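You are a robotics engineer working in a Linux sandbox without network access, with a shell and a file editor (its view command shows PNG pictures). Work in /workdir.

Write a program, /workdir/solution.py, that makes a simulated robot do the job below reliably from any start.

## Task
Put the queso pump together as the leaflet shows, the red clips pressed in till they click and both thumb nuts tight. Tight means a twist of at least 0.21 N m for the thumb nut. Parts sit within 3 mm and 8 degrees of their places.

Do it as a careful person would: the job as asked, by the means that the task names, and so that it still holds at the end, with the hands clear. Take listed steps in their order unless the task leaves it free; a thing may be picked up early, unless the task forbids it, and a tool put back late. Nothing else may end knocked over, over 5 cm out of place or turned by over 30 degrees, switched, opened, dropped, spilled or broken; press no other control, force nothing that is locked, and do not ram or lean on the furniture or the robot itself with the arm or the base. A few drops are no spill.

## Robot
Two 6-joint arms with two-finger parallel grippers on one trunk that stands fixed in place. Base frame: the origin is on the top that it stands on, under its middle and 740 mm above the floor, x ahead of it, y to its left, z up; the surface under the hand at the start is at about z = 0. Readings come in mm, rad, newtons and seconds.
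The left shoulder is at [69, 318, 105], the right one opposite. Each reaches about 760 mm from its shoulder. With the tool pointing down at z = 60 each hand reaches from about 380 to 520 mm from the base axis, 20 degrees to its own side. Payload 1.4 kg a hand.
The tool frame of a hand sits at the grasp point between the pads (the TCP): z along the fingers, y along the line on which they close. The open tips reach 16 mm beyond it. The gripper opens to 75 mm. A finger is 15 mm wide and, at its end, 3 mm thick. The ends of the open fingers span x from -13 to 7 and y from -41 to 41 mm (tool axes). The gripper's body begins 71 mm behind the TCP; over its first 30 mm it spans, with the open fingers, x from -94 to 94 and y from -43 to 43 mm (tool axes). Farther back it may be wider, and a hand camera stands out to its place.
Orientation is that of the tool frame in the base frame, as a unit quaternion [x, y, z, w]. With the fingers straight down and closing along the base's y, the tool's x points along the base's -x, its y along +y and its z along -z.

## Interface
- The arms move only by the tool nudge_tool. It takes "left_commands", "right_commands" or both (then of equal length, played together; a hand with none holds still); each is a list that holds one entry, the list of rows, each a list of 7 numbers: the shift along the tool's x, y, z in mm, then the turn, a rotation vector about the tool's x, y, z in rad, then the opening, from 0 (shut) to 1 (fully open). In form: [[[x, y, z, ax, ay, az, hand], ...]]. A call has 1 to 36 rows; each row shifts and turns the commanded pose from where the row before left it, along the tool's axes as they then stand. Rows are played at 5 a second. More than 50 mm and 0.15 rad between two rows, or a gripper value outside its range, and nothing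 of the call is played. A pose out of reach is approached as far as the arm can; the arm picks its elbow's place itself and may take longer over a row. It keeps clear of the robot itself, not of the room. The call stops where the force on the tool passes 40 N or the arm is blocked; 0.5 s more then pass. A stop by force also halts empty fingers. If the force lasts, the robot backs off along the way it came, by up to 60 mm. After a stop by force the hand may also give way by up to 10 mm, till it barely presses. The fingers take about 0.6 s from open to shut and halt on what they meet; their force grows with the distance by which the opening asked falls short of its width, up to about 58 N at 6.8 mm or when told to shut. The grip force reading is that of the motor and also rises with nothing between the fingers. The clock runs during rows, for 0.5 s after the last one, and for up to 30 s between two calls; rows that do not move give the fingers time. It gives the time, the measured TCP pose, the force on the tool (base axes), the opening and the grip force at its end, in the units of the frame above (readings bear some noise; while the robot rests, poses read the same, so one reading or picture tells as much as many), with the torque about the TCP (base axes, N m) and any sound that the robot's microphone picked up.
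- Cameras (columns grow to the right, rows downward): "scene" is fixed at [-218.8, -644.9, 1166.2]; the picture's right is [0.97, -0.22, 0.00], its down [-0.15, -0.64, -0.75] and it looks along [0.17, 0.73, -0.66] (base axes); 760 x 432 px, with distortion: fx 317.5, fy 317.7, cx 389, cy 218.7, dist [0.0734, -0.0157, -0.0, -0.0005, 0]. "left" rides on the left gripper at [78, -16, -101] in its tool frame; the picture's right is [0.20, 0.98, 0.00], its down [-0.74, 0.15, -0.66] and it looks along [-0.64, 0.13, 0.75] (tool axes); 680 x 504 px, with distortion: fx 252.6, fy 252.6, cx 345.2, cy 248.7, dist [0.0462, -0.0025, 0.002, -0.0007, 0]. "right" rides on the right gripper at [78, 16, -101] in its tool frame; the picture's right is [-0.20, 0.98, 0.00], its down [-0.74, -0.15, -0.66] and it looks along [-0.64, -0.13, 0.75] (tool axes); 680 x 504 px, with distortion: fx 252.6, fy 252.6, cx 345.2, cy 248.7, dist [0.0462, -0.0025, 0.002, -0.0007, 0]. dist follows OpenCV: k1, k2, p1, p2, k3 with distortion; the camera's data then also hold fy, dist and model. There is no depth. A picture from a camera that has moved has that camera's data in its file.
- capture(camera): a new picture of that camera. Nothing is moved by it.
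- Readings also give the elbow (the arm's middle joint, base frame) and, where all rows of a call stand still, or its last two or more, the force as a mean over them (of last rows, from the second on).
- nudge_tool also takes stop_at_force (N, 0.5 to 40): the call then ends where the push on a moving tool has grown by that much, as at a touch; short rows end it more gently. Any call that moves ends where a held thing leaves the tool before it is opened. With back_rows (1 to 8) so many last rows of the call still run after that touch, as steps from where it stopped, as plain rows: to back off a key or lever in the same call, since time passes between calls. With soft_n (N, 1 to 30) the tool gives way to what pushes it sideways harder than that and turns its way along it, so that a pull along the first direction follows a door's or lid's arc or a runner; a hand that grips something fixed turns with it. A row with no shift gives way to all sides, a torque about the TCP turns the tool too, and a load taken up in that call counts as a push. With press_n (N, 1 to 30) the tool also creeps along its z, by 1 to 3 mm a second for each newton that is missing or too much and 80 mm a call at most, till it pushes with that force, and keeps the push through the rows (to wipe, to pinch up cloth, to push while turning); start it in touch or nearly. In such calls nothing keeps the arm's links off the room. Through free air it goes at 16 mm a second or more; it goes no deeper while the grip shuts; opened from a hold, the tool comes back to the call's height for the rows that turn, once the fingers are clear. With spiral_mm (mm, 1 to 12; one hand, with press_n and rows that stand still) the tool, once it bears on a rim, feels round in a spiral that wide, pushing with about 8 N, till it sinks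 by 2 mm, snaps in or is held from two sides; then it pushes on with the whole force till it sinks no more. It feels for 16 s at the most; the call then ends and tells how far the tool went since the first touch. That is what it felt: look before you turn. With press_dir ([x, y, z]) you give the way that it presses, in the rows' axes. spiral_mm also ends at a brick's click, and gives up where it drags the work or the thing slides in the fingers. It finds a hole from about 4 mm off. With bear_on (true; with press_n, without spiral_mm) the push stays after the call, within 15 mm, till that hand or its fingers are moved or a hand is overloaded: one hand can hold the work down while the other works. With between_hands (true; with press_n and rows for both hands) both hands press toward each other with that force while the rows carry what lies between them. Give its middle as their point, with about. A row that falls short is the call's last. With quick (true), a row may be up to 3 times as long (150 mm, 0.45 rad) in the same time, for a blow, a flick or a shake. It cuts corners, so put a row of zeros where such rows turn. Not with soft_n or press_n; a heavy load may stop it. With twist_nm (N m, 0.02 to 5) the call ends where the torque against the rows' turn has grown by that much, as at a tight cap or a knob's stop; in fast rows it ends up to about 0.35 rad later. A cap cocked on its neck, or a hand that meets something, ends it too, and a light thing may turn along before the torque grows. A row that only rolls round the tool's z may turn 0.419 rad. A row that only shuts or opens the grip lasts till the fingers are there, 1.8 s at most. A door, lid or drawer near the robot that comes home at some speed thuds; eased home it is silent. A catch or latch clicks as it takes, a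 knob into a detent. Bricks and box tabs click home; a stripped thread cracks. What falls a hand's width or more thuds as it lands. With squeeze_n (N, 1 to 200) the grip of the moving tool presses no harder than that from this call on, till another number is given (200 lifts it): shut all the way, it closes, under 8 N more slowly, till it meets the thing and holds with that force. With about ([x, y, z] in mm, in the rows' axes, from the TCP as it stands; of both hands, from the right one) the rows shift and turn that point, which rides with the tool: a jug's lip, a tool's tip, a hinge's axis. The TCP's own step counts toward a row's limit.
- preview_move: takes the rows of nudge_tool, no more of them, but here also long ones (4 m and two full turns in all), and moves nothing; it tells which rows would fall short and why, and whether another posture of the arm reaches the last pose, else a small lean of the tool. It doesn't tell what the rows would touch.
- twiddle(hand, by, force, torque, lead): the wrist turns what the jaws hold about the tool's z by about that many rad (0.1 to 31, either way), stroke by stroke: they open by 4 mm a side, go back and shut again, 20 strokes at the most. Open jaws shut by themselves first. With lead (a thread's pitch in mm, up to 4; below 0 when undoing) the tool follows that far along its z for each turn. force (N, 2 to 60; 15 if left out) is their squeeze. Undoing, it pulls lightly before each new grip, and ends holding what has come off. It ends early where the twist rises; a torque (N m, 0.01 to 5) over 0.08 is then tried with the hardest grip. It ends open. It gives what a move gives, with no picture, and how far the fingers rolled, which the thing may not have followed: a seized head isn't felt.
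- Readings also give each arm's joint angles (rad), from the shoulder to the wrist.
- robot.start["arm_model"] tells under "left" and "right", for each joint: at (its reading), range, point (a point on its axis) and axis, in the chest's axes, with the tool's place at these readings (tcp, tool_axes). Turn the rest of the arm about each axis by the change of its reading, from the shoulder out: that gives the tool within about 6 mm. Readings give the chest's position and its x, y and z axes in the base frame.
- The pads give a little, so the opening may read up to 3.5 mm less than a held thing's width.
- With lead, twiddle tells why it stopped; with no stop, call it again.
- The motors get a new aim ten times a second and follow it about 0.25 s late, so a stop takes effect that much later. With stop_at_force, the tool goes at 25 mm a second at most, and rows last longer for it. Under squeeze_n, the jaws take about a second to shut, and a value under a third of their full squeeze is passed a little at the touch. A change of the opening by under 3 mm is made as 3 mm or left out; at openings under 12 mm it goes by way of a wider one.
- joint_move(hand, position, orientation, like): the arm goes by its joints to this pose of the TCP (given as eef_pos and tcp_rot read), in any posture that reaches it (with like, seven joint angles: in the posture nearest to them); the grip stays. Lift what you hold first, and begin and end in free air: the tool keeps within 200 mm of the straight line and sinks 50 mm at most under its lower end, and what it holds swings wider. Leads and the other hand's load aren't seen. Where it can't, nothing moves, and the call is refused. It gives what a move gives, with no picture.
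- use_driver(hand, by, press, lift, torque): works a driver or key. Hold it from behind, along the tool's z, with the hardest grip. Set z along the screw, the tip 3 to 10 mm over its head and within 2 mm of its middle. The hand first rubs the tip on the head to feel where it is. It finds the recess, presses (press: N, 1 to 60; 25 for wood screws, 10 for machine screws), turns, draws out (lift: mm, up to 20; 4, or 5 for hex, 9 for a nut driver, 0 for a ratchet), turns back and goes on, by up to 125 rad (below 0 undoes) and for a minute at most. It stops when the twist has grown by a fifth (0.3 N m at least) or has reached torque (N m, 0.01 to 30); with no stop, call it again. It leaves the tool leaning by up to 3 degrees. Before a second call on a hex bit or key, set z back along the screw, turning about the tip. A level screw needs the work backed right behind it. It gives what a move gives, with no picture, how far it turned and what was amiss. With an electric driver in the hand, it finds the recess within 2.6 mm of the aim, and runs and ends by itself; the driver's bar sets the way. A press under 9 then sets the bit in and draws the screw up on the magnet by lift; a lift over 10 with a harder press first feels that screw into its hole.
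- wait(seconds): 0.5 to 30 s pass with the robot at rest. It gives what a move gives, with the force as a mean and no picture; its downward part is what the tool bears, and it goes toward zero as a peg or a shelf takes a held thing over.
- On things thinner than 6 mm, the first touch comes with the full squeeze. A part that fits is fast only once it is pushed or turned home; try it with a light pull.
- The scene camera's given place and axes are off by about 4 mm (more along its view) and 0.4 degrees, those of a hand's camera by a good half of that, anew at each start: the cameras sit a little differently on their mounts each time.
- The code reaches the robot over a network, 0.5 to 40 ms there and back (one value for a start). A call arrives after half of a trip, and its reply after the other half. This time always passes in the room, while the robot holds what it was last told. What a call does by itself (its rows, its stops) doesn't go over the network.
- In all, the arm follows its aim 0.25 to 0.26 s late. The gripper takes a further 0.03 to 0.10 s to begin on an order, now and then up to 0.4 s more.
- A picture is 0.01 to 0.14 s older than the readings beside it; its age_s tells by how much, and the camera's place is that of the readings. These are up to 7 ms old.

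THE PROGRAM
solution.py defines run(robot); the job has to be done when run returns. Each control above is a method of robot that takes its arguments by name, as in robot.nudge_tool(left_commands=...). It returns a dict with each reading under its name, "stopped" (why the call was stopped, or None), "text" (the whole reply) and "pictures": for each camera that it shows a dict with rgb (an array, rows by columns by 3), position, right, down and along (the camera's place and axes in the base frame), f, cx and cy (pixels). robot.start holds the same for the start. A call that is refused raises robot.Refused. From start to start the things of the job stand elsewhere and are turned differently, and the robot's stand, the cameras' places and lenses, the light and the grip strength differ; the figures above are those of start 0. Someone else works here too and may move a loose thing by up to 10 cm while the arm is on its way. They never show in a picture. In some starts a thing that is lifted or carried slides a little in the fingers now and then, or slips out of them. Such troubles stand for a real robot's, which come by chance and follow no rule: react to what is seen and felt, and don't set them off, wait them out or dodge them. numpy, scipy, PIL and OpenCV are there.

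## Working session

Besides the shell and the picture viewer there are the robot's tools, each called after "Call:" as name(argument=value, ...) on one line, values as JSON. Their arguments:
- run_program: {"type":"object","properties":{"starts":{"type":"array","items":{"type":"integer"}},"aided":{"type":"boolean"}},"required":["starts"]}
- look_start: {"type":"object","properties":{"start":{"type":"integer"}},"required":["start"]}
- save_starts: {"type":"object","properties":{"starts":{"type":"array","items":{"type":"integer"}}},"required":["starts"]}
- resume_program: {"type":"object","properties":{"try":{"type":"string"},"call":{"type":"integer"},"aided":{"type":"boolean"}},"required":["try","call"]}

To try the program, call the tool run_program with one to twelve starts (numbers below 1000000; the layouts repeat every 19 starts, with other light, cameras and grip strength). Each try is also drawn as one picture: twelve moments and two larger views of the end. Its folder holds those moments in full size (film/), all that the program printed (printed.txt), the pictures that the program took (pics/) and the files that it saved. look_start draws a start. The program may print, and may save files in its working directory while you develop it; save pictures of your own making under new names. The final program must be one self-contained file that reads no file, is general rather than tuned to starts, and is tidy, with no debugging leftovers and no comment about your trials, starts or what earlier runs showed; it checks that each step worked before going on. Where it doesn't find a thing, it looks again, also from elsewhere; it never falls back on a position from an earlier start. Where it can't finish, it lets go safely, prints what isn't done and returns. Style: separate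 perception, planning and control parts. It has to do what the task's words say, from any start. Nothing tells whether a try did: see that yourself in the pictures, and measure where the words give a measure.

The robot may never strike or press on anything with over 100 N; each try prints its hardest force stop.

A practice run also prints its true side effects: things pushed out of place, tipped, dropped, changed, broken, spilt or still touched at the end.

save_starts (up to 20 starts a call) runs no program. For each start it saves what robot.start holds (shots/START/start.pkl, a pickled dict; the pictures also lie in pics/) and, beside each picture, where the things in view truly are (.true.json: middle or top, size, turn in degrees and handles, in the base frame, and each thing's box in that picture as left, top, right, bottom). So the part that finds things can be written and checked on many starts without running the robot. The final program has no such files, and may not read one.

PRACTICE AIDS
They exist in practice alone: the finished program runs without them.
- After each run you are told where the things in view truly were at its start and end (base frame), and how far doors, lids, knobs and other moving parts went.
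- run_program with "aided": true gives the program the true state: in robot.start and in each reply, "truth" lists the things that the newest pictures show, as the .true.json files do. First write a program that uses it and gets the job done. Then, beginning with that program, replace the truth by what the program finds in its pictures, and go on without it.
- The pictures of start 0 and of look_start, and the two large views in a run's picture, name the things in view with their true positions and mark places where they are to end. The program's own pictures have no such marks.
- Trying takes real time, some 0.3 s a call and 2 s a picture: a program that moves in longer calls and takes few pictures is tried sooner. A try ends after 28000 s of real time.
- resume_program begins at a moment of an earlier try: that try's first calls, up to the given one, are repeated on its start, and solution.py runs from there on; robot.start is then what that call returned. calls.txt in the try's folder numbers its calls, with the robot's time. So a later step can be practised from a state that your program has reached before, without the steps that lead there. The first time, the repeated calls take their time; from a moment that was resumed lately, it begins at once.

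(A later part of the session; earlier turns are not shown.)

Call:
run_program(starts=[250,251,252,253,254,255,256,257,258,259,260,261])

```text
start 250: the program ran to its end; ended at 1551 s after 799 calls; force stops 0; side effects: none; picture: runs/033_start250/film.png
truly, at the start (base frame, mm): pump housing middle [309.0, 355.0, 70.0], turned -88.0 degrees; bronze bush middle [165.0, 571.0, 17.0], turned 81.0 degrees; black rotor middle [256.0, 661.0, 29.0], turned 9.0 degrees; white roller middle [458.0, 467.0, 22.0], turned 37.0 degrees; white roller middle [350.0, 505.0, 22.0], turned -39.0 degrees; white roller middle [191.0, -5.0, 9.0], turned -2.0 degrees; white roller middle [272.0, 30.0, 22.0], turned 117.0 degrees; blue retainer middle [404.0, 484.0, 22.0], turned -179.0 degrees; pump tube middle [415.0, 627.0, 19.0], turned 176.0 degrees; clear cover middle [401.0, 142.0, 35.0], turned -88.0 degrees; red tube clip middle [173.0, 386.0, 18.0], turned 125.0 degrees; red tube clip middle [160.0, 144.0, 18.0], turned -51.0 degrees; thumb nut middle [263.0, 196.0, 21.0], turned -38.0 degrees; thumb nut middle [286.0, 134.0, 21.0], turned -88.0 degrees; loose red shirt middle [272.0, -147.0, 44.0], its own corners (two of the hem, then the upper outer ends) [[177.0, -157.0, 5.0], [282.0, -128.0, 2.0], [192.0, -277.0, 12.0], [202.0, -88.0, 1.0]], the middle of its top edge [383.0, -180.0, 5.0], 12% lying open; brown prep board middle [420.0, 358.0, 6.0], turned -88.0 degrees
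truly, at the end (base frame, mm): pump housing middle [309.0, 355.0, 70.0], turned -88.0 degrees; black rotor middle [319.0, 355.0, 78.0], turned 3.0 degrees; white roller middle [304.0, 369.0, 77.0], turned 66.0 degrees; blue retainer middle [319.0, 355.0, 97.0], turned -178.0 degrees; pump tube middle [285.0, 354.0, 77.0], turned -88.0 degrees; clear cover middle [320.0, 356.0, 110.0], turned -88.0 degrees; red tube clip middle [241.0, 393.0, 87.0], turned 91.0 degrees; red tube clip middle [243.0, 314.0, 87.0], turned 91.0 degrees; thumb nut middle [318.0, 427.0, 124.0], turned 0.0 degrees; thumb nut middle [322.0, 283.0, 124.0], turned -50.0 degrees; loose red shirt middle [272.0, -147.0, 44.0], its own corners (two of the hem, then the upper outer ends) [[177.0, -157.0, 5.0], [282.0, -128.0, 2.0], [192.0, -277.0, 12.0], [202.0, -88.0, 1.0]], the middle of its top edge [383.0, -180.0, 5.0], 12% lying open
bush: it sticks 12 mm above its seat
roller: it is not where it was
clip: it has slipped in the fingers
done: the pump is together and both nuts are tight

start 251: the program ran to its end; ended at 1918 s after 931 calls; force stops 0; side effects: none; picture: runs/033_start251/film.png
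truly, at the start (base frame, mm): pump housing middle [325.0, 350.0, 70.0], turned -90.0 degrees; black rotor middle [415.0, 533.0, 29.0], turned -62.0 degrees; white roller middle [262.0, 697.0, 9.0], turned -172.0 degrees; white roller middle [144.0, 479.0, 9.0], turned 89.0 degrees; white roller middle [223.0, -14.0, 9.0], turned 180.0 degrees; white roller middle [247.0, 108.0, 22.0], turned -3.0 degrees; blue retainer middle [308.0, 567.0, 22.0], turned -84.0 degrees; pump tube middle [464.0, 668.0, 19.0], turned 114.0 degrees; clear cover middle [411.0, 135.0, 35.0], turned -90.0 degrees; red tube clip middle [159.0, 159.0, 15.0], turned -76.0 degrees; red tube clip middle [319.0, 140.0, 18.0], turned -149.0 degrees; thumb nut middle [358.0, 10.0, 14.0], turned 178.0 degrees; loose red shirt middle [272.0, -147.0, 44.0], its own corners (two of the hem, then the upper outer ends) [[177.0, -157.0, 5.0], [282.0, -128.0, 2.0], [192.0, -277.0, 12.0], [202.0, -88.0, 1.0]], the middle of its top edge [383.0, -180.0, 5.0], 12% lying open; brown prep board middle [436.0, 350.0, 6.0], turned -90.0 degrees
truly, at the end (base frame, mm): pump housing middle [325.0, 350.0, 70.0], turned -90.0 degrees; black rotor middle [336.0, 350.0, 78.0], turned -89.0 degrees; white roller middle [321.0, 335.0, 77.0], turned 22.0 degrees; white roller middle [320.0, 364.0, 77.0], turned 158.0 degrees; white roller middle [350.0, 365.0, 77.0], turned 61.0 degrees; white roller middle [351.0, 335.0, 77.0], turned 1.0 degrees; blue retainer middle [336.0, 350.0, 97.0], turned -90.0 degrees; pump tube middle [300.0, 351.0, 77.0], turned -89.0 degrees; clear cover middle [335.0, 350.0, 110.0], turned -90.0 degrees; red tube clip middle [258.0, 311.0, 87.0], turned -91.0 degrees; red tube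 clip middle [258.0, 390.0, 87.0], turned 89.0 degrees; thumb nut middle [336.0, 422.0, 124.0], turned -7.0 degrees; thumb nut middle [336.0, 278.0, 124.0], turned -142.0 degrees; loose red shirt middle [274.0, -146.0, 40.0], its own corners (two of the hem, then the upper outer ends) [[177.0, -157.0, 5.0], [282.0, -128.0, 2.0], [194.0, -278.0, 12.0], [202.0, -87.0, 1.0]], the middle of its top edge [384.0, -181.0, 4.0], 12% lying open
roller: the fingers stop 5 mm from their place
nut: the left arm was stopped: fell short
clip: the fingers stop 6 mm from their place
clip: it sticks 13 mm above its seat
nut: the fingers stop 5 mm from their place
nut: the fingers stop 6 mm from their place
done: the pump is together and both nuts are tight

start 252: the program ran to its end; ended at 1602 s after 769 calls; force stops 0; side effects: none; picture: runs/033_start252/film.png
truly, at the start (base frame, mm): pump housing middle [325.0, -50.0, 70.0], turned -90.0 degrees; bronze bush middle [458.0, 4.0, 17.0], turned -19.0 degrees; black rotor middle [290.0, 152.0, 29.0], turned 2.0 degrees; white roller middle [228.0, 174.0, 22.0], turned 20.0 degrees; white roller middle [478.0, 69.0, 22.0], turned 169.0 degrees; white roller middle [180.0, -362.0, 22.0], turned -92.0 degrees; white roller middle [479.0, -172.0, 22.0], turned 75.0 degrees; blue retainer middle [219.0, 265.0, 22.0], turned 125.0 degrees; pump tube middle [494.0, 248.0, 19.0], turned 108.0 degrees; clear cover middle [420.0, -349.0, 35.0], turned -169.0 degrees; red tube clip middle [309.0, -173.0, 18.0], turned -38.0 degrees; red tube clip middle [243.0, -390.0, 14.0], turned -17.0 degrees; thumb nut middle [155.0, -40.0, 14.0], turned 8.0 degrees; thumb nut middle [443.0, -213.0, 21.0], turned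 97.0 degrees; brown prep board middle [436.0, -50.0, 6.0], turned -90.0 degrees; loose red shirt middle [272.0, -547.0, 44.0], its own corners (two of the hem, then the upper outer ends) [[177.0, -557.0, 5.0], [282.0, -528.0, 2.0], [192.0, -677.0, 12.0], [202.0, -488.0, 1.0]], the middle of its top edge [383.0, -580.0, 5.0], 12% lying open
truly, at the end (base frame, mm): pump housing middle [325.0, -50.0, 70.0], turned -90.0 degrees; black rotor middle [336.0, -50.0, 78.0], turned 1.0 degrees; white roller middle [350.0, -65.0, 77.0], turned 153.0 degrees; white roller middle [350.0, -35.0, 77.0], turned -161.0 degrees; white roller middle [320.0, -36.0, 77.0], turned 59.0 degrees; blue retainer middle [336.0, -50.0, 97.0], turned 90.0 degrees; pump tube middle [301.0, -50.0, 77.0], turned -90.0 degrees; clear cover middle [336.0, -50.0, 110.0], turned -90.0 degrees; red tube clip middle [258.0, -10.0, 87.0], turned 90.0 degrees; red tube clip middle [258.0, -89.0, 87.0], turned 90.0 degrees; thumb nut middle [336.0, 22.0, 124.0], turned -140.0 degrees; thumb nut middle [336.0, -122.0, 124.0], turned -161.0 degrees; loose red shirt middle [272.0, -547.0, 44.0], its own corners (two of the hem, then the upper outer ends) [[177.0, -557.0, 5.0], [282.0, -528.0, 2.0], [192.0, -677.0, 12.0], [202.0, -488.0, 1.0]], the middle of its top edge [383.0, -580.0, 5.0], 12% lying open
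done: the pump is together and both nuts are tight

start 253: the program ran to its end; ended at 1406 s after 734 calls; force stops 0; side effects: none; picture: runs/033_start253/film.png
truly, at the start (base frame, mm): pump housing middle [303.0, 352.0, 70.0], turned -176.0 degrees; bronze bush middle [176.0, 614.0, 17.0], turned -18.0 degrees; white roller middle [194.0, 66.0, 22.0], turned 164.0 degrees; white roller middle [193.0, 140.0, 22.0], turned -36.0 degrees; blue retainer middle [207.0, 684.0, 21.0], turned 43.0 degrees; pump tube middle [421.0, 572.0, 19.0], turned 0.0 degrees; clear cover middle [362.0, 51.0, 35.0], turned -85.0 degrees; red tube clip middle [262.0, 76.0, 18.0], turned -95.0 degrees; thumb nut middle [271.0, 174.0, 21.0], turned -74.0 degrees; thumb nut middle [440.0, 262.0, 21.0], turned 64.0 degrees; brown prep board middle [436.0, 350.0, 6.0], turned -90.0 degrees; queso pump leaflet middle [603.0, 350.0, 145.0], turned -90.0 degrees; loose red shirt middle [272.0, -147.0, 44.0], its own corners (two of the hem, then the upper outer ends) [[177.0, -157.0, 5.0], [282.0, -128.0, 2.0], [192.0, -277.0, 12.0], [202.0, -88.0, 1.0]], the middle of its top edge [383.0, -180.0, 5.0], 12% lying open
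truly, at the end (base frame, mm): pump housing middle [303.0, 352.0, 70.0], turned -176.0 degrees; black rotor middle [304.0, 341.0, 78.0], turned 95.0 degrees; white roller middle [287.0, 354.0, 77.0], turned 34.0 degrees; white roller middle [317.0, 357.0, 77.0], turned -94.0 degrees; white roller middle [320.0, 328.0, 77.0], turned -16.0 degrees; blue retainer middle [304.0, 341.0, 97.0], turned 4.0 degrees; pump tube middle [301.0, 377.0, 77.0], turned -176.0 degrees; clear cover middle [303.0, 340.0, 110.0], turned -176.0 degrees; red tube clip middle [258.0, 416.0, 87.0], turned 4.0 degrees; red tube clip middle [337.0, 422.0, 87.0], turned 4.0 degrees; thumb nut middle [375.0, 346.0, 124.0], turned -61.0 degrees; thumb nut middle [232.0, 336.0, 124.0], turned 63.0 degrees; loose red shirt middle [272.0, -147.0, 44.0], its own corners (two of the hem, then the upper outer ends) [[177.0, -157.0, 5.0], [282.0, -128.0, 2.0], [192.0, -277.0, 12.0], [202.0, -88.0, 1.0]], the middle of its top edge [383.0, -180.0, 5.0], 12% lying open
rotor: it is not where it was
clip: the left arm was stopped: fell short
done: the pump is together and both nuts are tight

start 254: the program ran to its end; ended at 1679 s after 816 calls; force stops 0; side effects: none; picture: runs/033_start254/film.png
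truly, at the start (base frame, mm): pump housing middle [325.0, -50.0, 70.0], turned -90.0 degrees; bronze bush middle [458.0, 40.0, 17.0], turned -10.0 degrees; black rotor middle [297.0, 115.0, 29.0], turned 149.0 degrees; white roller middle [243.0, 181.0, 22.0], turned 44.0 degrees; white roller middle [145.0, 250.0, 9.0], turned -86.0 degrees; white roller middle [188.0, -369.0, 22.0], turned 21.0 degrees; white roller middle [437.0, -143.0, 22.0], turned -7.0 degrees; blue retainer middle [311.0, 262.0, 22.0], turned -20.0 degrees; pump tube middle [421.0, 172.0, 19.0], turned 0.0 degrees; clear cover middle [411.0, -265.0, 35.0], turned -90.0 degrees; red tube clip middle [180.0, -90.0, 18.0], turned 130.0 degrees; red tube clip middle [310.0, -388.0, 13.0], turned -46.0 degrees; thumb nut middle [133.0, -99.0, 9.0], turned -9.0 degrees; thumb nut middle [323.0, -278.0, 21.0], turned -179.0 degrees; brown prep board middle [436.0, -50.0, 6.0], turned -90.0 degrees; loose red shirt middle [272.0, -547.0, 44.0], its own corners (two of the hem, then the upper outer ends) [[177.0, -557.0, 5.0], [282.0, -528.0, 2.0], [192.0, -677.0, 12.0], [202.0, -488.0, 1.0]], the middle of its top edge [383.0, -580.0, 5.0], 12% lying open
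truly, at the end (base frame, mm): pump housing middle [325.0, -50.0, 70.0], turned -90.0 degrees; black rotor middle [336.0, -50.0, 78.0], turned -180.0 degrees; white roller middle [321.0, -35.0, 77.0], turned 24.0 degrees; white roller middle [351.0, -65.0, 77.0], turned 154.0 degrees; white roller middle [321.0, -65.0, 77.0], turned 116.0 degrees; white roller middle [350.0, -35.0, 77.0], turned -2.0 degrees; blue retainer middle [336.0, -50.0, 97.0], turned -90.0 degrees; pump tube middle [300.0, -50.0, 77.0], turned -90.0 degrees; clear cover middle [336.0, -49.0, 110.0], turned -90.0 degrees; red tube clip middle [258.0, -11.0, 87.0], turned -90.0 degrees; red tube clip middle [258.0, -90.0, 87.0], turned 89.0 degrees; thumb nut middle [336.0, -122.0, 124.0], turned -71.0 degrees; thumb nut middle [336.0, 22.0, 124.0], turned 156.0 degrees; loose red shirt middle [272.0, -547.0, 43.0], its own corners (two of the hem, then the upper outer ends) [[177.0, -557.0, 5.0], [282.0, -528.0, 2.0], [192.0, -677.0, 12.0], [202.0, -488.0, 1.0]], the middle of its top edge [383.0, -580.0, 5.0], 12% lying open
done: the pump is together and both nuts are tight

start 255: the program ran to its end; ended at 1431 s after 744 calls; force stops 0; side effects: none; picture: runs/033_start255/film.png
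truly, at the start (base frame, mm): pump housing middle [325.0, 350.0, 70.0], turned -90.0 degrees; bronze bush middle [303.0, 564.0, 17.0], turned 114.0 degrees; black rotor middle [157.0, 682.0, 26.0], turned -167.0 degrees; white roller middle [380.0, 463.0, 22.0], turned -158.0 degrees; white roller middle [234.0, 527.0, 22.0], turned 3.0 degrees; white roller middle [154.0, 62.0, 10.0], turned 160.0 degrees; white roller middle [258.0, 68.0, 22.0], turned -73.0 degrees; blue retainer middle [287.0, 661.0, 22.0], turned -142.0 degrees; pump tube middle [421.0, 572.0, 19.0], turned 0.0 degrees; clear cover middle [411.0, 135.0, 35.0], turned -90.0 degrees; red tube clip middle [169.0, 372.0, 18.0], turned -179.0 degrees; red tube clip middle [226.0, 135.0, 29.0], turned -90.0 degrees; thumb nut middle [276.0, 150.0, 21.0], turned 59.0 degrees; thumb nut middle [462.0, 265.0, 21.0], turned 178.0 degrees; loose red shirt middle [272.0, -147.0, 44.0], its own corners (two of the hem, then the upper outer ends) [[177.0, -157.0, 5.0], [282.0, -128.0, 2.0], [192.0, -277.0, 12.0], [202.0, -88.0, 1.0]], the middle of its top edge [383.0, -180.0, 5.0], 12% lying open; brown prep board middle [436.0, 350.0, 6.0], turned -90.0 degrees
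truly, at the end (base frame, mm): pump housing middle [325.0, 350.0, 70.0], turned -90.0 degrees; black rotor middle [336.0, 350.0, 78.0], turned 89.0 degrees; white roller middle [321.0, 365.0, 77.0], turned -142.0 degrees; white roller middle [351.0, 364.0, 77.0], turned 0.0 degrees; white roller middle [350.0, 334.0, 77.0], turned -66.0 degrees; white roller middle [321.0, 335.0, 77.0], turned 22.0 degrees; blue retainer middle [336.0, 350.0, 97.0], turned 179.0 degrees; pump tube middle [302.0, 350.0, 77.0], turned -90.0 degrees; clear cover middle [336.0, 349.0, 110.0], turned -90.0 degrees; red tube clip middle [258.0, 311.0, 87.0], turned 90.0 degrees; red tube clip middle [258.0, 390.0, 87.0], turned 89.0 degrees; thumb nut middle [336.0, 278.0, 124.0], turned 74.0 degrees; thumb nut middle [336.0, 422.0, 124.0], turned -95.0 degrees; loose red shirt middle [272.0, -147.0, 44.0], its own corners (two of the hem, then the upper outer ends) [[177.0, -157.0, 5.0], [282.0, -128.0, 2.0], [192.0, -277.0, 12.0], [202.0, -88.0, 1.0]], the middle of its top edge [383.0, -180.0, 5.0], 12% lying open
roller: the fingers shut to 0 mm instead of 19
roller: it is not where it was
clip: the fingers stop 7 mm from their place
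clip: the fingers stop 7 mm from their place
clip: the fingers stop 7 mm from their place
clip: the left arm was stopped: fell short
done: the pump is together and both nuts are tight

start 256: the program ran to its end; ended at 1450 s after 743 calls; force stops 0; side effects: none; picture: runs/033_start256/film.png
truly, at the start (base frame, mm): pump housing middle [325.0, 350.0, 70.0], turned -90.0 degrees; bronze bush middle [179.0, 580.0, 17.0], turned -155.0 degrees; black rotor middle [456.0, 387.0, 29.0], turned -78.0 degrees; white roller middle [213.0, -8.0, 10.0], turned -84.0 degrees; white roller middle [305.0, 86.0, 22.0], turned -129.0 degrees; pump tube middle [421.0, 572.0, 19.0], turned 0.0 degrees; clear cover middle [402.0, 46.0, 35.0], turned 93.0 degrees; red tube clip middle [210.0, 268.0, 18.0], turned 167.0 degrees; red tube clip middle [240.0, 79.0, 18.0], turned 63.0 degrees; thumb nut middle [447.0, 171.0, 21.0], turned 116.0 degrees; brown prep board middle [436.0, 350.0, 6.0], turned -90.0 degrees; queso pump leaflet middle [603.0, 350.0, 145.0], turned -90.0 degrees; loose red shirt middle [272.0, -147.0, 44.0], its own corners (two of the hem, then the upper outer ends) [[177.0, -157.0, 5.0], [282.0, -128.0, 2.0], [192.0, -277.0, 12.0], [202.0, -88.0, 1.0]], the middle of its top edge [383.0, -180.0, 5.0], 12% lying open
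truly, at the end (base frame, mm): pump housing middle [325.0, 350.0, 70.0], turned -90.0 degrees; black rotor middle [335.0, 350.0, 78.0], turned -90.0 degrees; white roller middle [350.0, 364.0, 77.0], turned -164.0 degrees; white roller middle [350.0, 335.0, 77.0], turned 62.0 degrees; white roller middle [321.0, 365.0, 77.0], turned -151.0 degrees; white roller middle [320.0, 335.0, 77.0], turned -27.0 degrees; blue retainer middle [335.0, 350.0, 97.0], turned -179.0 degrees; pump tube middle [301.0, 350.0, 77.0], turned -90.0 degrees; clear cover middle [336.0, 350.0, 110.0], turned -90.0 degrees; red tube clip middle [257.0, 311.0, 87.0], turned 90.0 degrees; red tube clip middle [258.0, 390.0, 87.0], turned 89.0 degrees; thumb nut middle [336.0, 422.0, 124.0], turned 137.0 degrees; thumb nut middle [335.0, 278.0, 124.0], turned 99.0 degrees; loose red shirt middle [272.0, -147.0, 44.0], its own corners (two of the hem, then the upper outer ends) [[177.0, -157.0, 5.0], [282.0, -128.0, 2.0], [192.0, -277.0, 12.0], [202.0, -88.0, 1.0]], the middle of its top edge [383.0, -180.0, 5.0], 12% lying open
bush: it has slipped in the fingers
cover: it sticks 4 mm above its seat
done: the pump is together and both nuts are tight

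start 257: the program ran to its end; ended at 1450 s after 730 calls; force stops 0; side effects: none; picture: runs/033_start257/film.png
truly, at the start (base frame, mm): pump housing middle [316.0, 356.0, 70.0], turned -87.0 degrees; bronze bush middle [251.0, 680.0, 17.0], turned -109.0 degrees; black rotor middle [183.0, 670.0, 29.0], turned -173.0 degrees; white roller middle [318.0, 663.0, 22.0], turned -33.0 degrees; white roller middle [160.0, 51.0, 10.0], turned -147.0 degrees; white roller middle [271.0, 36.0, 22.0], turned -69.0 degrees; pump tube middle [402.0, 582.0, 19.0], turned 3.0 degrees; clear cover middle [411.0, 145.0, 35.0], turned -87.0 degrees; red tube clip middle [142.0, 295.0, 13.0], turned 135.0 degrees; thumb nut middle [240.0, 227.0, 21.0], turned 163.0 degrees; thumb nut middle [257.0, 98.0, 21.0], turned 126.0 degrees; brown prep board middle [427.0, 361.0, 6.0], turned -87.0 degrees; queso pump leaflet middle [594.0, 368.0, 145.0], turned -87.0 degrees; loose red shirt middle [272.0, -147.0, 44.0], its own corners (two of the hem, then the upper outer ends) [[177.0, -157.0, 5.0], [282.0, -128.0, 2.0], [192.0, -277.0, 12.0], [202.0, -88.0, 1.0]], the middle of its top edge [383.0, -180.0, 5.0], 12% lying open; folded crew shirt middle [346.0, -278.0, -289.0], turned -89.0 degrees; folded crew shirt middle [361.0, -281.0, -309.0], turned -91.0 degrees
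truly, at the end (base frame, mm): pump housing middle [316.0, 357.0, 70.0], turned -87.0 degrees; black rotor middle [327.0, 357.0, 78.0], turned -176.0 degrees; white roller middle [343.0, 343.0, 77.0], turned -112.0 degrees; white roller middle [341.0, 373.0, 77.0], turned 123.0 degrees; white roller middle [311.0, 371.0, 77.0], turned -4.0 degrees; white roller middle [314.0, 341.0, 77.0], turned 28.0 degrees; blue retainer middle [327.0, 357.0, 97.0], turned -87.0 degrees; pump tube middle [291.0, 356.0, 77.0], turned -87.0 degrees; clear cover middle [328.0, 358.0, 110.0], turned -87.0 degrees; red tube clip middle [251.0, 314.0, 87.0], turned 92.0 degrees; red tube clip middle [247.0, 393.0, 87.0], turned 93.0 degrees; thumb nut middle [324.0, 429.0, 124.0], turned -178.0 degrees; thumb nut middle [331.0, 285.0, 124.0], turned 142.0 degrees; loose red shirt middle [272.0, -147.0, 44.0], its own corners (two of the hem, then the upper outer ends) [[177.0, -157.0, 5.0], [282.0, -128.0, 2.0], [192.0, -277.0, 12.0], [202.0, -88.0, 1.0]], the middle of its top edge [383.0, -180.0, 5.0], 12% lying open; folded crew shirt middle [346.0, -278.0, -289.0], turned -89.0 degrees; folded crew shirt middle [361.0, -281.0, -309.0], turned -91.0 degrees
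cover: it is no longer in line with its seat
done: the pump is together and both nuts are tight

start 258: the program ran to its end; ended at 1527 s after 771 calls; force stops 0; side effects: none; picture: runs/033_start258/film.png
truly, at the start (base frame, mm): pump housing middle [325.0, 350.0, 70.0], turned -90.0 degrees; black rotor middle [311.0, 500.0, 29.0], turned -90.0 degrees; white roller middle [260.0, 673.0, 22.0], turned -122.0 degrees; white roller middle [217.0, 678.0, 22.0], turned -35.0 degrees; white roller middle [148.0, 60.0, 10.0], turned -7.0 degrees; white roller middle [319.0, 35.0, 22.0], turned -98.0 degrees; blue retainer middle [161.0, 570.0, 21.0], turned -165.0 degrees; pump tube middle [421.0, 572.0, 19.0], turned 0.0 degrees; clear cover middle [411.0, 135.0, 35.0], turned -90.0 degrees; red tube clip middle [237.0, 235.0, 18.0], turned 38.0 degrees; red tube clip middle [226.0, 135.0, 29.0], turned -90.0 degrees; thumb nut middle [128.0, 239.0, 9.0], turned 131.0 degrees; thumb nut middle [304.0, 107.0, 21.0], turned -117.0 degrees; brown prep board middle [436.0, 350.0, 6.0], turned -90.0 degrees; queso pump leaflet middle [603.0, 350.0, 145.0], turned -90.0 degrees; loose red shirt middle [272.0, -147.0, 44.0], its own corners (two of the hem, then the upper outer ends) [[177.0, -157.0, 5.0], [282.0, -128.0, 2.0], [192.0, -277.0, 12.0], [202.0, -88.0, 1.0]], the middle of its top edge [383.0, -180.0, 5.0], 12% lying open
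truly, at the end (base frame, mm): pump housing middle [325.0, 350.0, 70.0], turned -90.0 degrees; black rotor middle [336.0, 350.0, 78.0], turned -89.0 degrees; white roller middle [321.0, 364.0, 77.0], turned 118.0 degrees; blue retainer middle [336.0, 350.0, 97.0], turned 90.0 degrees; pump tube middle [300.0, 349.0, 77.0], turned -91.0 degrees; clear cover middle [336.0, 351.0, 110.0], turned -90.0 degrees; red tube clip middle [258.0, 311.0, 87.0], turned -89.0 degrees; red tube clip middle [258.0, 390.0, 87.0], turned 90.0 degrees; thumb nut middle [336.0, 422.0, 124.0], turned 24.0 degrees; thumb nut middle [336.0, 278.0, 124.0], turned -100.0 degrees; loose red shirt middle [272.0, -147.0, 44.0], its own corners (two of the hem, then the upper outer ends) [[177.0, -157.0, 5.0], [282.0, -128.0, 2.0], [192.0, -277.0, 12.0], [202.0, -88.0, 1.0]], the middle of its top edge [383.0, -180.0, 5.0], 12% lying open; folded crew shirt middle [346.0, -278.0, -289.0], turned -89.0 degrees; folded crew shirt middle [361.0, -281.0, -309.0], turned -91.0 degrees; shirt board middle [352.0, -280.0, -324.0], turned -90.0 degrees
bush: it sticks 13 mm above its seat
roller: it lies 2.9 mm and 0 degrees from its seat
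nut: the left arm was stopped: fell short
clip: the fingers stop 6 mm from their place
clip: it sticks 13 mm above its seat
cover: it is no longer in line with its seat
cover: it is not where it was
done: the pump is together and both nuts are tight

start 259: the program ran to its end; ended at 1879 s after 885 calls; force stops 0; side effects: none; picture: runs/033_start259/film.png
truly, at the start (base frame, mm): pump housing middle [325.0, -50.0, 70.0], turned -90.0 degrees; black rotor middle [453.0, 31.0, 29.0], turned 87.0 degrees; white roller middle [280.0, 210.0, 22.0], turned -2.0 degrees; white roller middle [393.0, 69.0, 22.0], turned -126.0 degrees; white roller middle [223.0, -421.0, 10.0], turned 96.0 degrees; white roller middle [235.0, -403.0, 9.0], turned -6.0 degrees; blue retainer middle [289.0, 111.0, 22.0], turned -91.0 degrees; pump tube middle [428.0, 194.0, 19.0], turned 12.0 degrees; clear cover middle [411.0, -265.0, 35.0], turned -90.0 degrees; red tube clip middle [120.0, -58.0, 6.0], turned -82.0 degrees; red tube clip middle [464.0, -71.0, 18.0], turned 79.0 degrees; thumb nut middle [156.0, 69.0, 14.0], turned -2.0 degrees; thumb nut middle [314.0, -316.0, 21.0], turned 39.0 degrees; brown prep board middle [436.0, -50.0, 6.0], turned -90.0 degrees; loose red shirt middle [272.0, -547.0, 44.0], its own corners (two of the hem, then the upper outer ends) [[177.0, -557.0, 5.0], [282.0, -528.0, 2.0], [192.0, -677.0, 12.0], [202.0, -488.0, 1.0]], the middle of its top edge [383.0, -580.0, 5.0], 12% lying open; queso pump leaflet middle [603.0, -50.0, 145.0], turned -90.0 degrees
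truly, at the end (base frame, mm): pump housing middle [325.0, -50.0, 70.0], turned -90.0 degrees; black rotor middle [336.0, -50.0, 78.0], turned 90.0 degrees; white roller middle [321.0, -35.0, 77.0], turned -32.0 degrees; white roller middle [321.0, -65.0, 77.0], turned -89.0 degrees; white roller middle [350.0, -65.0, 77.0], turned -3.0 degrees; white roller middle [350.0, -35.0, 77.0], turned 101.0 degrees; blue retainer middle [336.0, -50.0, 97.0], turned -91.0 degrees; pump tube middle [301.0, -49.0, 77.0], turned -89.0 degrees; clear cover middle [336.0, -49.0, 110.0], turned -90.0 degrees; red tube clip middle [258.0, -89.0, 87.0], turned -90.0 degrees; red tube clip middle [258.0, -10.0, 87.0], turned 88.0 degrees; thumb nut middle [336.0, 22.0, 124.0], turned 155.0 degrees; thumb nut middle [336.0, -122.0, 124.0], turned 21.0 degrees; loose red shirt middle [272.0, -547.0, 44.0], its own corners (two of the hem, then the upper outer ends) [[177.0, -557.0, 5.0], [282.0, -528.0, 2.0], [192.0, -677.0, 12.0], [202.0, -488.0, 1.0]], the middle of its top edge [383.0, -580.0, 5.0], 12% lying open
roller: it sticks 26 mm above its seat
clip: it is not where it was
nut: it has slipped in the fingers
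done: the pump is together and both nuts are tight

start 260: the program ran to its end; ended at 1515 s after 773 calls; force stops 0; side effects: none; picture: runs/033_start260/film.png
truly, at the start (base frame, mm): pump housing middle [325.0, 350.0, 70.0], turned -90.0 degrees; bronze bush middle [279.0, 666.0, 17.0], turned -89.0 degrees; black rotor middle [311.0, 500.0, 29.0], turned -90.0 degrees; white roller middle [183.0, 539.0, 22.0], turned -100.0 degrees; white roller middle [129.0, 101.0, 10.0], turned -11.0 degrees; blue retainer middle [181.0, 486.0, 22.0], turned -162.0 degrees; pump tube middle [423.0, 603.0, 19.0], turned -3.0 degrees; clear cover middle [411.0, 135.0, 35.0], turned -90.0 degrees; red tube clip middle [156.0, 346.0, 14.0], turned 131.0 degrees; red tube clip middle [467.0, 271.0, 18.0], turned -2.0 degrees; thumb nut middle [223.0, 184.0, 21.0], turned 3.0 degrees; thumb nut middle [446.0, 344.0, 21.0], turned 89.0 degrees; loose red shirt middle [272.0, -147.0, 44.0], its own corners (two of the hem, then the upper outer ends) [[177.0, -157.0, 5.0], [282.0, -128.0, 2.0], [192.0, -277.0, 12.0], [202.0, -88.0, 1.0]], the middle of its top edge [383.0, -180.0, 5.0], 12% lying open; brown prep board middle [436.0, 350.0, 6.0], turned -90.0 degrees
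truly, at the end (base frame, mm): pump housing middle [325.0, 350.0, 70.0], turned -90.0 degrees; black rotor middle [335.0, 350.0, 78.0], turned 180.0 degrees; white roller middle [321.0, 365.0, 77.0], turned -98.0 degrees; blue retainer middle [335.0, 350.0, 97.0], turned -180.0 degrees; pump tube middle [297.0, 351.0, 77.0], turned -90.0 degrees; clear cover middle [337.0, 350.0, 110.0], turned -90.0 degrees; red tube clip middle [258.0, 390.0, 87.0], turned 90.0 degrees; red tube clip middle [258.0, 311.0, 87.0], turned 90.0 degrees; thumb nut middle [336.0, 278.0, 124.0], turned 6.0 degrees; thumb nut middle [336.0, 422.0, 124.0], turned 94.0 degrees; loose red shirt middle [272.0, -147.0, 42.0], its own corners (two of the hem, then the upper outer ends) [[177.0, -157.0, 5.0], [282.0, -128.0, 2.0], [192.0, -277.0, 12.0], [202.0, -88.0, 1.0]], the middle of its top edge [383.0, -180.0, 5.0], 12% lying open
clip: the left arm was stopped: fell short
clip: the left arm was stopped: fell short
clip: the fingers stop 5 mm from their place
done: the pump is together and both nuts are tight

start 261: the program ran to its end; ended at 1389 s after 716 calls; force stops 0; side effects: none; picture: runs/033_start261/film.png
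truly, at the start (base frame, mm): pump housing middle [325.0, 350.0, 70.0], turned -90.0 degrees; bronze bush middle [287.0, 520.0, 17.0], turned 130.0 degrees; black rotor middle [410.0, 496.0, 29.0], turned 92.0 degrees; white roller middle [201.0, 700.0, 9.0], turned 3.0 degrees; white roller middle [250.0, 650.0, 22.0], turned -157.0 degrees; white roller middle [152.0, 119.0, 10.0], turned 111.0 degrees; white roller middle [392.0, 21.0, 22.0], turned -130.0 degrees; blue retainer middle [306.0, 638.0, 22.0], turned 2.0 degrees; pump tube middle [467.0, 623.0, 19.0], turned -88.0 degrees; clear cover middle [411.0, 135.0, 35.0], turned -90.0 degrees; red tube clip middle [197.0, 344.0, 18.0], turned -30.0 degrees; red tube clip middle [226.0, 135.0, 29.0], turned -90.0 degrees; thumb nut middle [179.0, 424.0, 21.0], turned 157.0 degrees; thumb nut middle [315.0, 71.0, 21.0], turned -34.0 degrees; loose red shirt middle [272.0, -147.0, 44.0], its own corners (two of the hem, then the upper outer ends) [[177.0, -157.0, 5.0], [282.0, -128.0, 2.0], [192.0, -277.0, 12.0], [202.0, -88.0, 1.0]], the middle of its top edge [383.0, -180.0, 5.0], 12% lying open; brown prep board middle [436.0, 350.0, 6.0], turned -90.0 degrees
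truly, at the end (base frame, mm): pump housing middle [324.0, 350.0, 70.0], turned -90.0 degrees; black rotor middle [335.0, 351.0, 78.0], turned -180.0 degrees; white roller middle [350.0, 336.0, 77.0], turned -75.0 degrees; white roller middle [320.0, 336.0, 77.0], turned -165.0 degrees; white roller middle [349.0, 365.0, 77.0], turned 143.0 degrees; white roller middle [320.0, 365.0, 77.0], turned -42.0 degrees; blue retainer middle [335.0, 350.0, 97.0], turned 0.0 degrees; pump tube middle [300.0, 350.0, 77.0], turned -91.0 degrees; clear cover middle [335.0, 351.0, 110.0], turned -90.0 degrees; red tube clip middle [257.0, 311.0, 87.0], turned -90.0 degrees; red tube clip middle [257.0, 390.0, 87.0], turned 89.0 degrees; thumb nut middle [335.0, 422.0, 124.0], turned 159.0 degrees; thumb nut middle [336.0, 278.0, 124.0], turned -12.0 degrees; loose red shirt middle [272.0, -147.0, 44.0], its own corners (two of the hem, then the upper outer ends) [[177.0, -157.0, 5.0], [282.0, -128.0, 2.0], [192.0, -277.0, 12.0], [202.0, -88.0, 1.0]], the middle of its top edge [383.0, -180.0, 5.0], 12% lying open
clip: the fingers stop 6 mm from their place
done: the pump is together and both nuts are tight
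```

```bash
cd /workdir; ls runs/033_start260 runs/033_start260/film; ls runs/033_start260/pics | wc -l; sed -n 1,200p src/20_shapes.py | grep -n -i -A14 "def tube_body"; grep -n "TUBE_BEND\b.*=\|SLOT_X.*=" src/20_shapes.py; head -c 600 all_truth.txt; ls runs | tail -50 | tr '\n' ' '; df -h /workdir | tail -1
```

```text
runs/033_start260:
calls.txt
film
film.png
pics
printed.txt
solution.py

runs/033_start260/film:
00_0s.png
01_40s.png
02_111s.png
03_163s.png
04_233s.png
05_325s.png
06_527s.png
07_737s.png
08_965s.png
09_1136s.png
10_1327s.png
11_1515s.png
352
129:TUBE_BEND, TUBE_LEG = 39.5, 117.5
130:SLOT_X, POST_Y = -78.0, 72.0
214:    body.arc(TUBE_BEND, 7, span=np.pi, thickness=7)
--- start 0
   pump housing [325.0, 350.0, 70.0] [172.0, 166.0, 116.0] yaw -90.0 tilt 0 [12.0, 128.0] []
   bronze bush [160.0, 583.0, 13.0] [36.0, 34.0, 9.0] yaw 63.0 tilt 33 [-3.0, 30.0] []
   black rotor [311.0, 500.0, 29.0] [58.0, 58.0, 34.0] yaw -90.0 tilt 0 [12.0, 46.0] []
   white roller [249.0, 519.0, 22.0] [19.0, 18.0, 20.0] yaw -78.0 tilt 0 [12.0, 32.0] []
   white roller [147.0, 673.0, 9.0] [19.0, 18.0, 20.0] yaw 85.0 tilt 90 [0.0, 18.0] []
   white roller [145.0, 81.0, 10.0] [19.0, 18.0, 20.0] yaw 92.0 tilt 0 [0.0, 20.0] []
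   white roller [388.0, 24.0, 22.0] [19.0, 18.0, 20.0] yaw024_start204 024_start205 024_start206 024_start207 024_start208 024_start209 024_start210 024_start211 025_start206 026_start205 027_start205 028_start205 029_start209 030_start207 031_start213 031_start214 031_start216 031_start219 031_start220 031_start221 031_start222 031_start223 031_start225 031_start227 031_start228 031_start230 032_start231 032_start232 032_start233 032_start234 032_start235 032_start236 032_start237 032_start243 032_start244 032_start245 032_start248 032_start249 033_start250 033_start251 033_start252 033_start253 033_start254 033_start255 033_start256 033_start257 033_start258 033_start259 033_start260 033_start261 /dev/vda        252G   22G   61G  26% /
```

View /workdir/runs/033_start260/film.png

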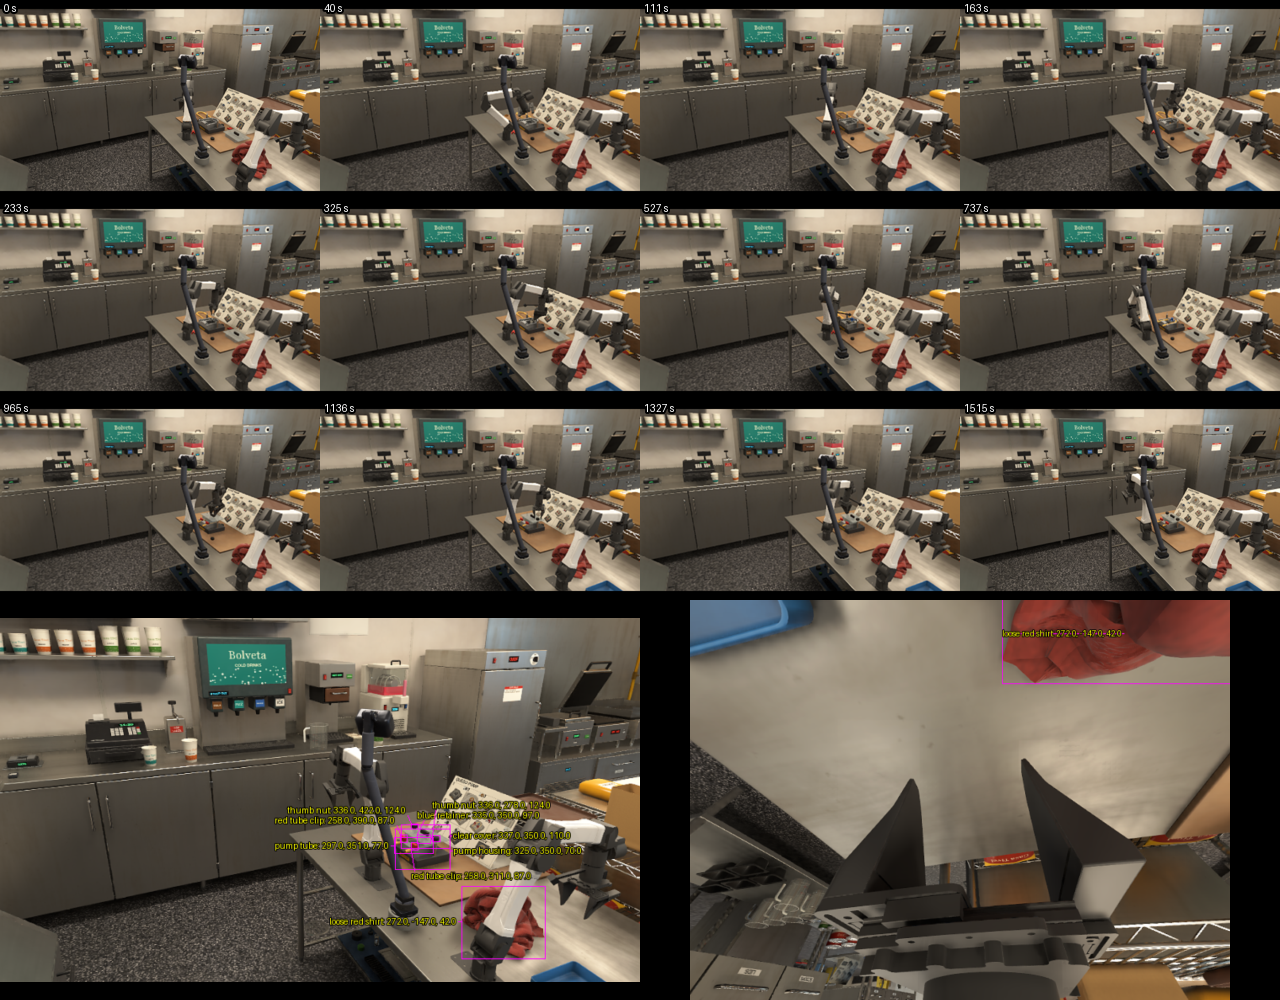

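```bash
cd /workdir && cat dev/pics.py; sed -n 1,75p src/40_picture.py; sed -n 208,222p src/20_shapes.py; cat src/44_site.py; head -20 runs/033_start260/calls.txt; ls runs/033_start260/pics | head -8
```

```text
"""pics.py run n1 n2 ... [--half]: montage of a run's pictures"""
import sys,glob,cv2; sys.path.insert(0,'/workdir/dev')
from mont import *
a=[x for x in sys.argv[2:] if x[0]!='-']; ims=[]
for n in a:
    f=glob.glob(f'/workdir/runs/{sys.argv[1]}/pics/{int(n):03d}_*.png')[0]; im=gam(cv2.imread(f),.75)
    if 'scene' not in f: im=flip(im)
    if '--half' in sys.argv: im=cv2.resize(im,None,fx=.6,fy=.6,interpolation=cv2.INTER_AREA)
    cv2.putText(im,f.split('/')[-1],(4,14),0,.5,(0,255,255)); ims.append(im)
mont(ims,3 if '--half' in sys.argv else 2)
# ----------------------------------------------------------------------------------------------
# Perception: pictures and edges
# ----------------------------------------------------------------------------------------------

def stated_pose(shot):
    """The pose of a camera as the robot states it."""
    pose = shift(shot['position'])
    left, _, right = np.linalg.svd(np.array([shot['right'], shot['down'], shot['along']], float).T)
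    pose[:3, :3] = left @ right
    return pose


class Picture:
    """A picture with its lens; one from a hand also keeps the readings of that moment."""

    GRIPPER = np.s_[-74:-14, 280:420]        # where a hand's camera always shows the grey gripper

    def __init__(self, shot, arm=None, motors=None, heading=None, opening=None):
        self.rgb = np.asarray(shot['rgb'])
        self.size = np.array(self.rgb.shape[1::-1])
        self.focus = np.array([shot['f'], shot.get('fy', shot['f'])], float)
        self.centre = np.array([shot['cx'], shot['cy']], float)
        self.distortion = np.array(shot.get('dist', np.zeros(5)), float)
        self.stated = stated_pose(shot)
        self.arm, self.motors, self.heading, self.opening = arm, motors, heading, opening
        self.place_camera()

    @staticmethod
    def imagined(arm, joints):
        """A stand-in for the picture that an arm would take in a posture."""
        picture = copy(arm.sample_picture)
        picture.arm, picture.motors, picture.heading, picture.opening = arm, joints - arm.errors[:6], 0.0, FULL_OPENING
        picture.place_camera()
        return picture

    def place_camera(self):
        """Works out the camera's pose from the arm's calibration as it now stands."""
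        self.pose = self.stated
        if self.arm:
            self.tool = self.arm.tool(self.motors + self.arm.slip(self.motors, self.heading))
            self.pose = self.tool @ self.arm.camera
        self.from_world = inverse(self.pose)

    @property
    def eye(self):
        return place_of(self.pose)

    def pixels(self, points):
        """Where points show; those behind the camera fall far outside the picture."""
        local = apply(self.from_world, points)
        flat = local[..., :2] / np.maximum(local[..., 2:], 0.01)
        x, y = np.moveaxis(np.clip(flat, -3, 3), -1, 0)
        k1, k2, p1, p2, k3 = self.distortion
        r2 = np.minimum(x * x + y * y, 4)
        gain = 1 + r2 * (k1 + r2 * (k2 + r2 * k3))
        bent = np.stack([x * gain + 2 * p1 * x * y + p2 * (r2 + 2 * x * x),
                         y * gain + 2 * p2 * x * y + p1 * (r2 + 2 * y * y)], axis=-1)
        return np.clip(flat, -9, 9) * self.focus + (bent - np.clip(flat, -3, 3)) * self.focus + self.centre

    def shows(self, points, screens=()):
        """Whether points lie in the picture, hidden neither by the hand nor by (body, pose) screens."""
        pixels = self.pixels(points)
        shown = ((pixels > 3) & (pixels < self.size - 4)).all(-1)
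        screens = [(body, pose, 0.0) for body, pose in screens]
        if self.arm:
            screens.append((hand_body(round(self.opening)), self.tool, 0.8))
        for body, pose, grown in screens:
            back = inverse(pose)
            shown[shown] = ~body.hides(apply(back, points[shown]), apply(back, self.eye), grown)
        return shown

    def sample(self, pixels, image=None, smooth=cv2.INTER_LINEAR):
        """An image's values at a two-dimensional array of pixel places."""
        image = self.rgb if image is None else image
        return cv2.remap(image, pixels.astype('f4'), None, smooth, borderMode=cv2.BORDER_REPLICATE).astype('f4')
    section = ring(7, around(8), (TUBE_BEND, 7))
    section = np.c_[section[:, 0], np.zeros(8), section[:, 1]]
    sections = apply(turn(Z, np.linspace(-np.pi / 2, np.pi / 2, 9)), section)
    sections = [sections[0] - TUBE_LEG * X, *sections, sections[-1] - TUBE_LEG * X]
    for pair in zip(sections, sections[1:]):
        body.solid(*pair)
    body.arc(TUBE_BEND, 7, span=np.pi, thickness=7)
    for y in (TUBE_BEND, -TUBE_BEND):
        body.line((-TUBE_LEG, y, 7), (0, y, 7), 7)
        rim = np.c_[np.full(10, -TUBE_LEG), ring(7.1, around(10), (y, 7))]
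        for pair in zip(rim, np.roll(rim, 1, 0)):
            body.line(*pair)
    return body


# ----------------------------------------------------------------------------------------------
# Perception: what is known of the work place
# ----------------------------------------------------------------------------------------------

@dataclass(eq=False)
class Part:
    kind: Kind
    pose: np.ndarray
    seat: int = None                 # the index of its seat, once it is put in
    home: bool = False               # whether it has been seen in its seat and, if a nut, is tight
    close_ups: list = None           # pictures from near by, if it has been inspected as it now lies

    @property
    def middle(self):
        return apply(self.pose, self.kind.body.middle)


@dataclass
class Site:
    board: np.ndarray
    housing: np.ndarray = None
    surveyed: bool = False
    parts: list = field(default_factory=list)       # all that are not in a hand
    missing: dict = field(default_factory=dict)     # by kind, where a part was when it went missing
    heaps: list = field(default_factory=list)       # outline and height of each layer of cloth

    @property
    def leaflet(self):
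        return self.board @ LEAFLET_ON_BOARD

    @property
    def furniture(self):
        return [(HOUSING, self.housing), (LEAFLET, self.leaflet)]

    @property
    def area(self):
        """The corners of the ground on which parts may lie."""
        return place_of(self.board)[:2] - (400, 450), place_of(self.board)[:2] + (160, 450)

    @contextmanager
    def in_doubt(self):
        """For a while, the arms keep as high above everything as they do before the survey."""
        before, self.surveyed = self.surveyed, False
        try:
            yield
        finally:
            self.surveyed = before

    @contextmanager
    def as_at_step(self, kind):
        """For a while, all parts that go in before those of a kind count as put in."""
        before, earlier = self.parts, STEPS[:STEPS.index(kind)]
        self.parts = [part for part in before if part.kind not in earlier]
        self.parts += [Part(other, self.housing @ seat, index)
                       for other in earlier for index, seat in enumerate(other.seats)]
        try:
            yield
        finally:
            self.parts = before

    def lose(self, part, place):
        self.parts.remove(part)
        self.missing[part.kind] = place

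    def seat(self, kind, index):
        """Where a part is to go; the rotor's pins lie as the play on its shaft has left them."""
        for part in self.parts:
            if kind is ROLLER and part.kind is ROTOR and part.seat is not None:
                return part.pose @ inverse(ROTOR.seats[0]) @ kind.seats[index]
        return self.housing @ kind.seats[index]

    def open_seats(self, kind):
        taken = [part.seat for part in self.parts if part.kind is kind]
        return [index for index in range(len(kind.seats)) if index not in taken]

    def loose(self, kind=None):
        return [part for part in self.parts if part.seat is None and kind in (None, part.kind)]

    def slack_nuts(self):
        return [part for part in self.parts if part.kind is NUT and part.seat is not None and not part.home]

    def move_housing(self, pose):
        """Takes a new pose of the housing, which carries along what is mounted in it."""
        for part in self.parts:
            if part.seat is not None:
                part.pose = pose @ inverse(self.housing) @ part.pose
        self.housing = pose

    def bodies(self, without=None):
        """The housing and the parts, as (body, pose) pairs."""
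        return [(HOUSING, self.housing)] + [(part.kind.body, part.pose) for part in self.parts if part is not without]

    def assembly(self):
        """The housing and the parts that are home in it, as one body in the housing's frame."""
        body = HOUSING
        for part in self.parts:
            if part.home:
                body = body.joined(part.kind.body, inverse(self.housing) @ part.pose)
        return body

    def screens(self, point, without=None):
        """What may hide something at a point."""
        return [(body, pose) for body, pose in self.bodies(without)
                if norm(apply(pose, body.middle) - point) < body.radius + 120]

    def to_tube(self, points):
        """How far points lie from the tube's place, as seen from above."""
        tube = apply(self.seat(TUBE, 0), TUBE.skin[::3])
        return norm(points[..., None, :2] - tube[:, :2], axis=-1).min(-1)

    def is_roofed(self, part):
        """Whether a part lies under an end of the mounted tube, on which it would catch if lifted."""
        skin = apply(part.pose, part.kind.skin)
        return not self.open_seats(TUBE) and skin[:, 2].max() < BOARD_TOP + LEDGE and self.to_tube(skin).min() < 7

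    def inside_board(self, points):
        """How far points lie inside the board's edge; below zero if off the board."""
        flat = (points[..., :2] - place_of(self.board)[:2]) @ self.board[:2, :2]
        return (np.array([270, 330]) - np.abs(flat)).min(-1)

    def surface(self, points):
        """The height of the board, or of the table beside it."""
        return np.where(self.inside_board(points) > 2, BOARD_TOP, 0.0)

    def depth(self, kind, poses):
        """How deep a part would stick in the board or the table; below zero if it floats."""
        skin = apply(poses, kind.skin)
        return (self.surface(skin) - skin[..., 2]).max(-1)

    def settled(self, kind, poses):
        """Poses raised or lowered till the part touches the board or the table."""
        return shift(np.multiply.outer(self.depth(kind, poses), Z)) @ poses
1 2.2 s nudge_tool
2 3.0 s joint_move
3 8.8 s nudge_tool
4 8.8 s capture
5 11.2 s nudge_tool
6 11.2 s capture
7 13.6 s nudge_tool
8 13.6 s capture
9 16.0 s nudge_tool
10 16.0 s capture
11 22.6 s nudge_tool
12 22.6 s capture
13 25.0 s nudge_tool
14 25.0 s capture
15 27.4 s nudge_tool
16 27.4 s capture
17 29.8 s nudge_tool
18 29.8 s capture
19 35.1 s nudge_tool
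20 35.1 s capture
000_left.json
000_left.png
000_right.json
000_right.png
000_scene.json
000_scene.png
005_left.json
005_left.png
```

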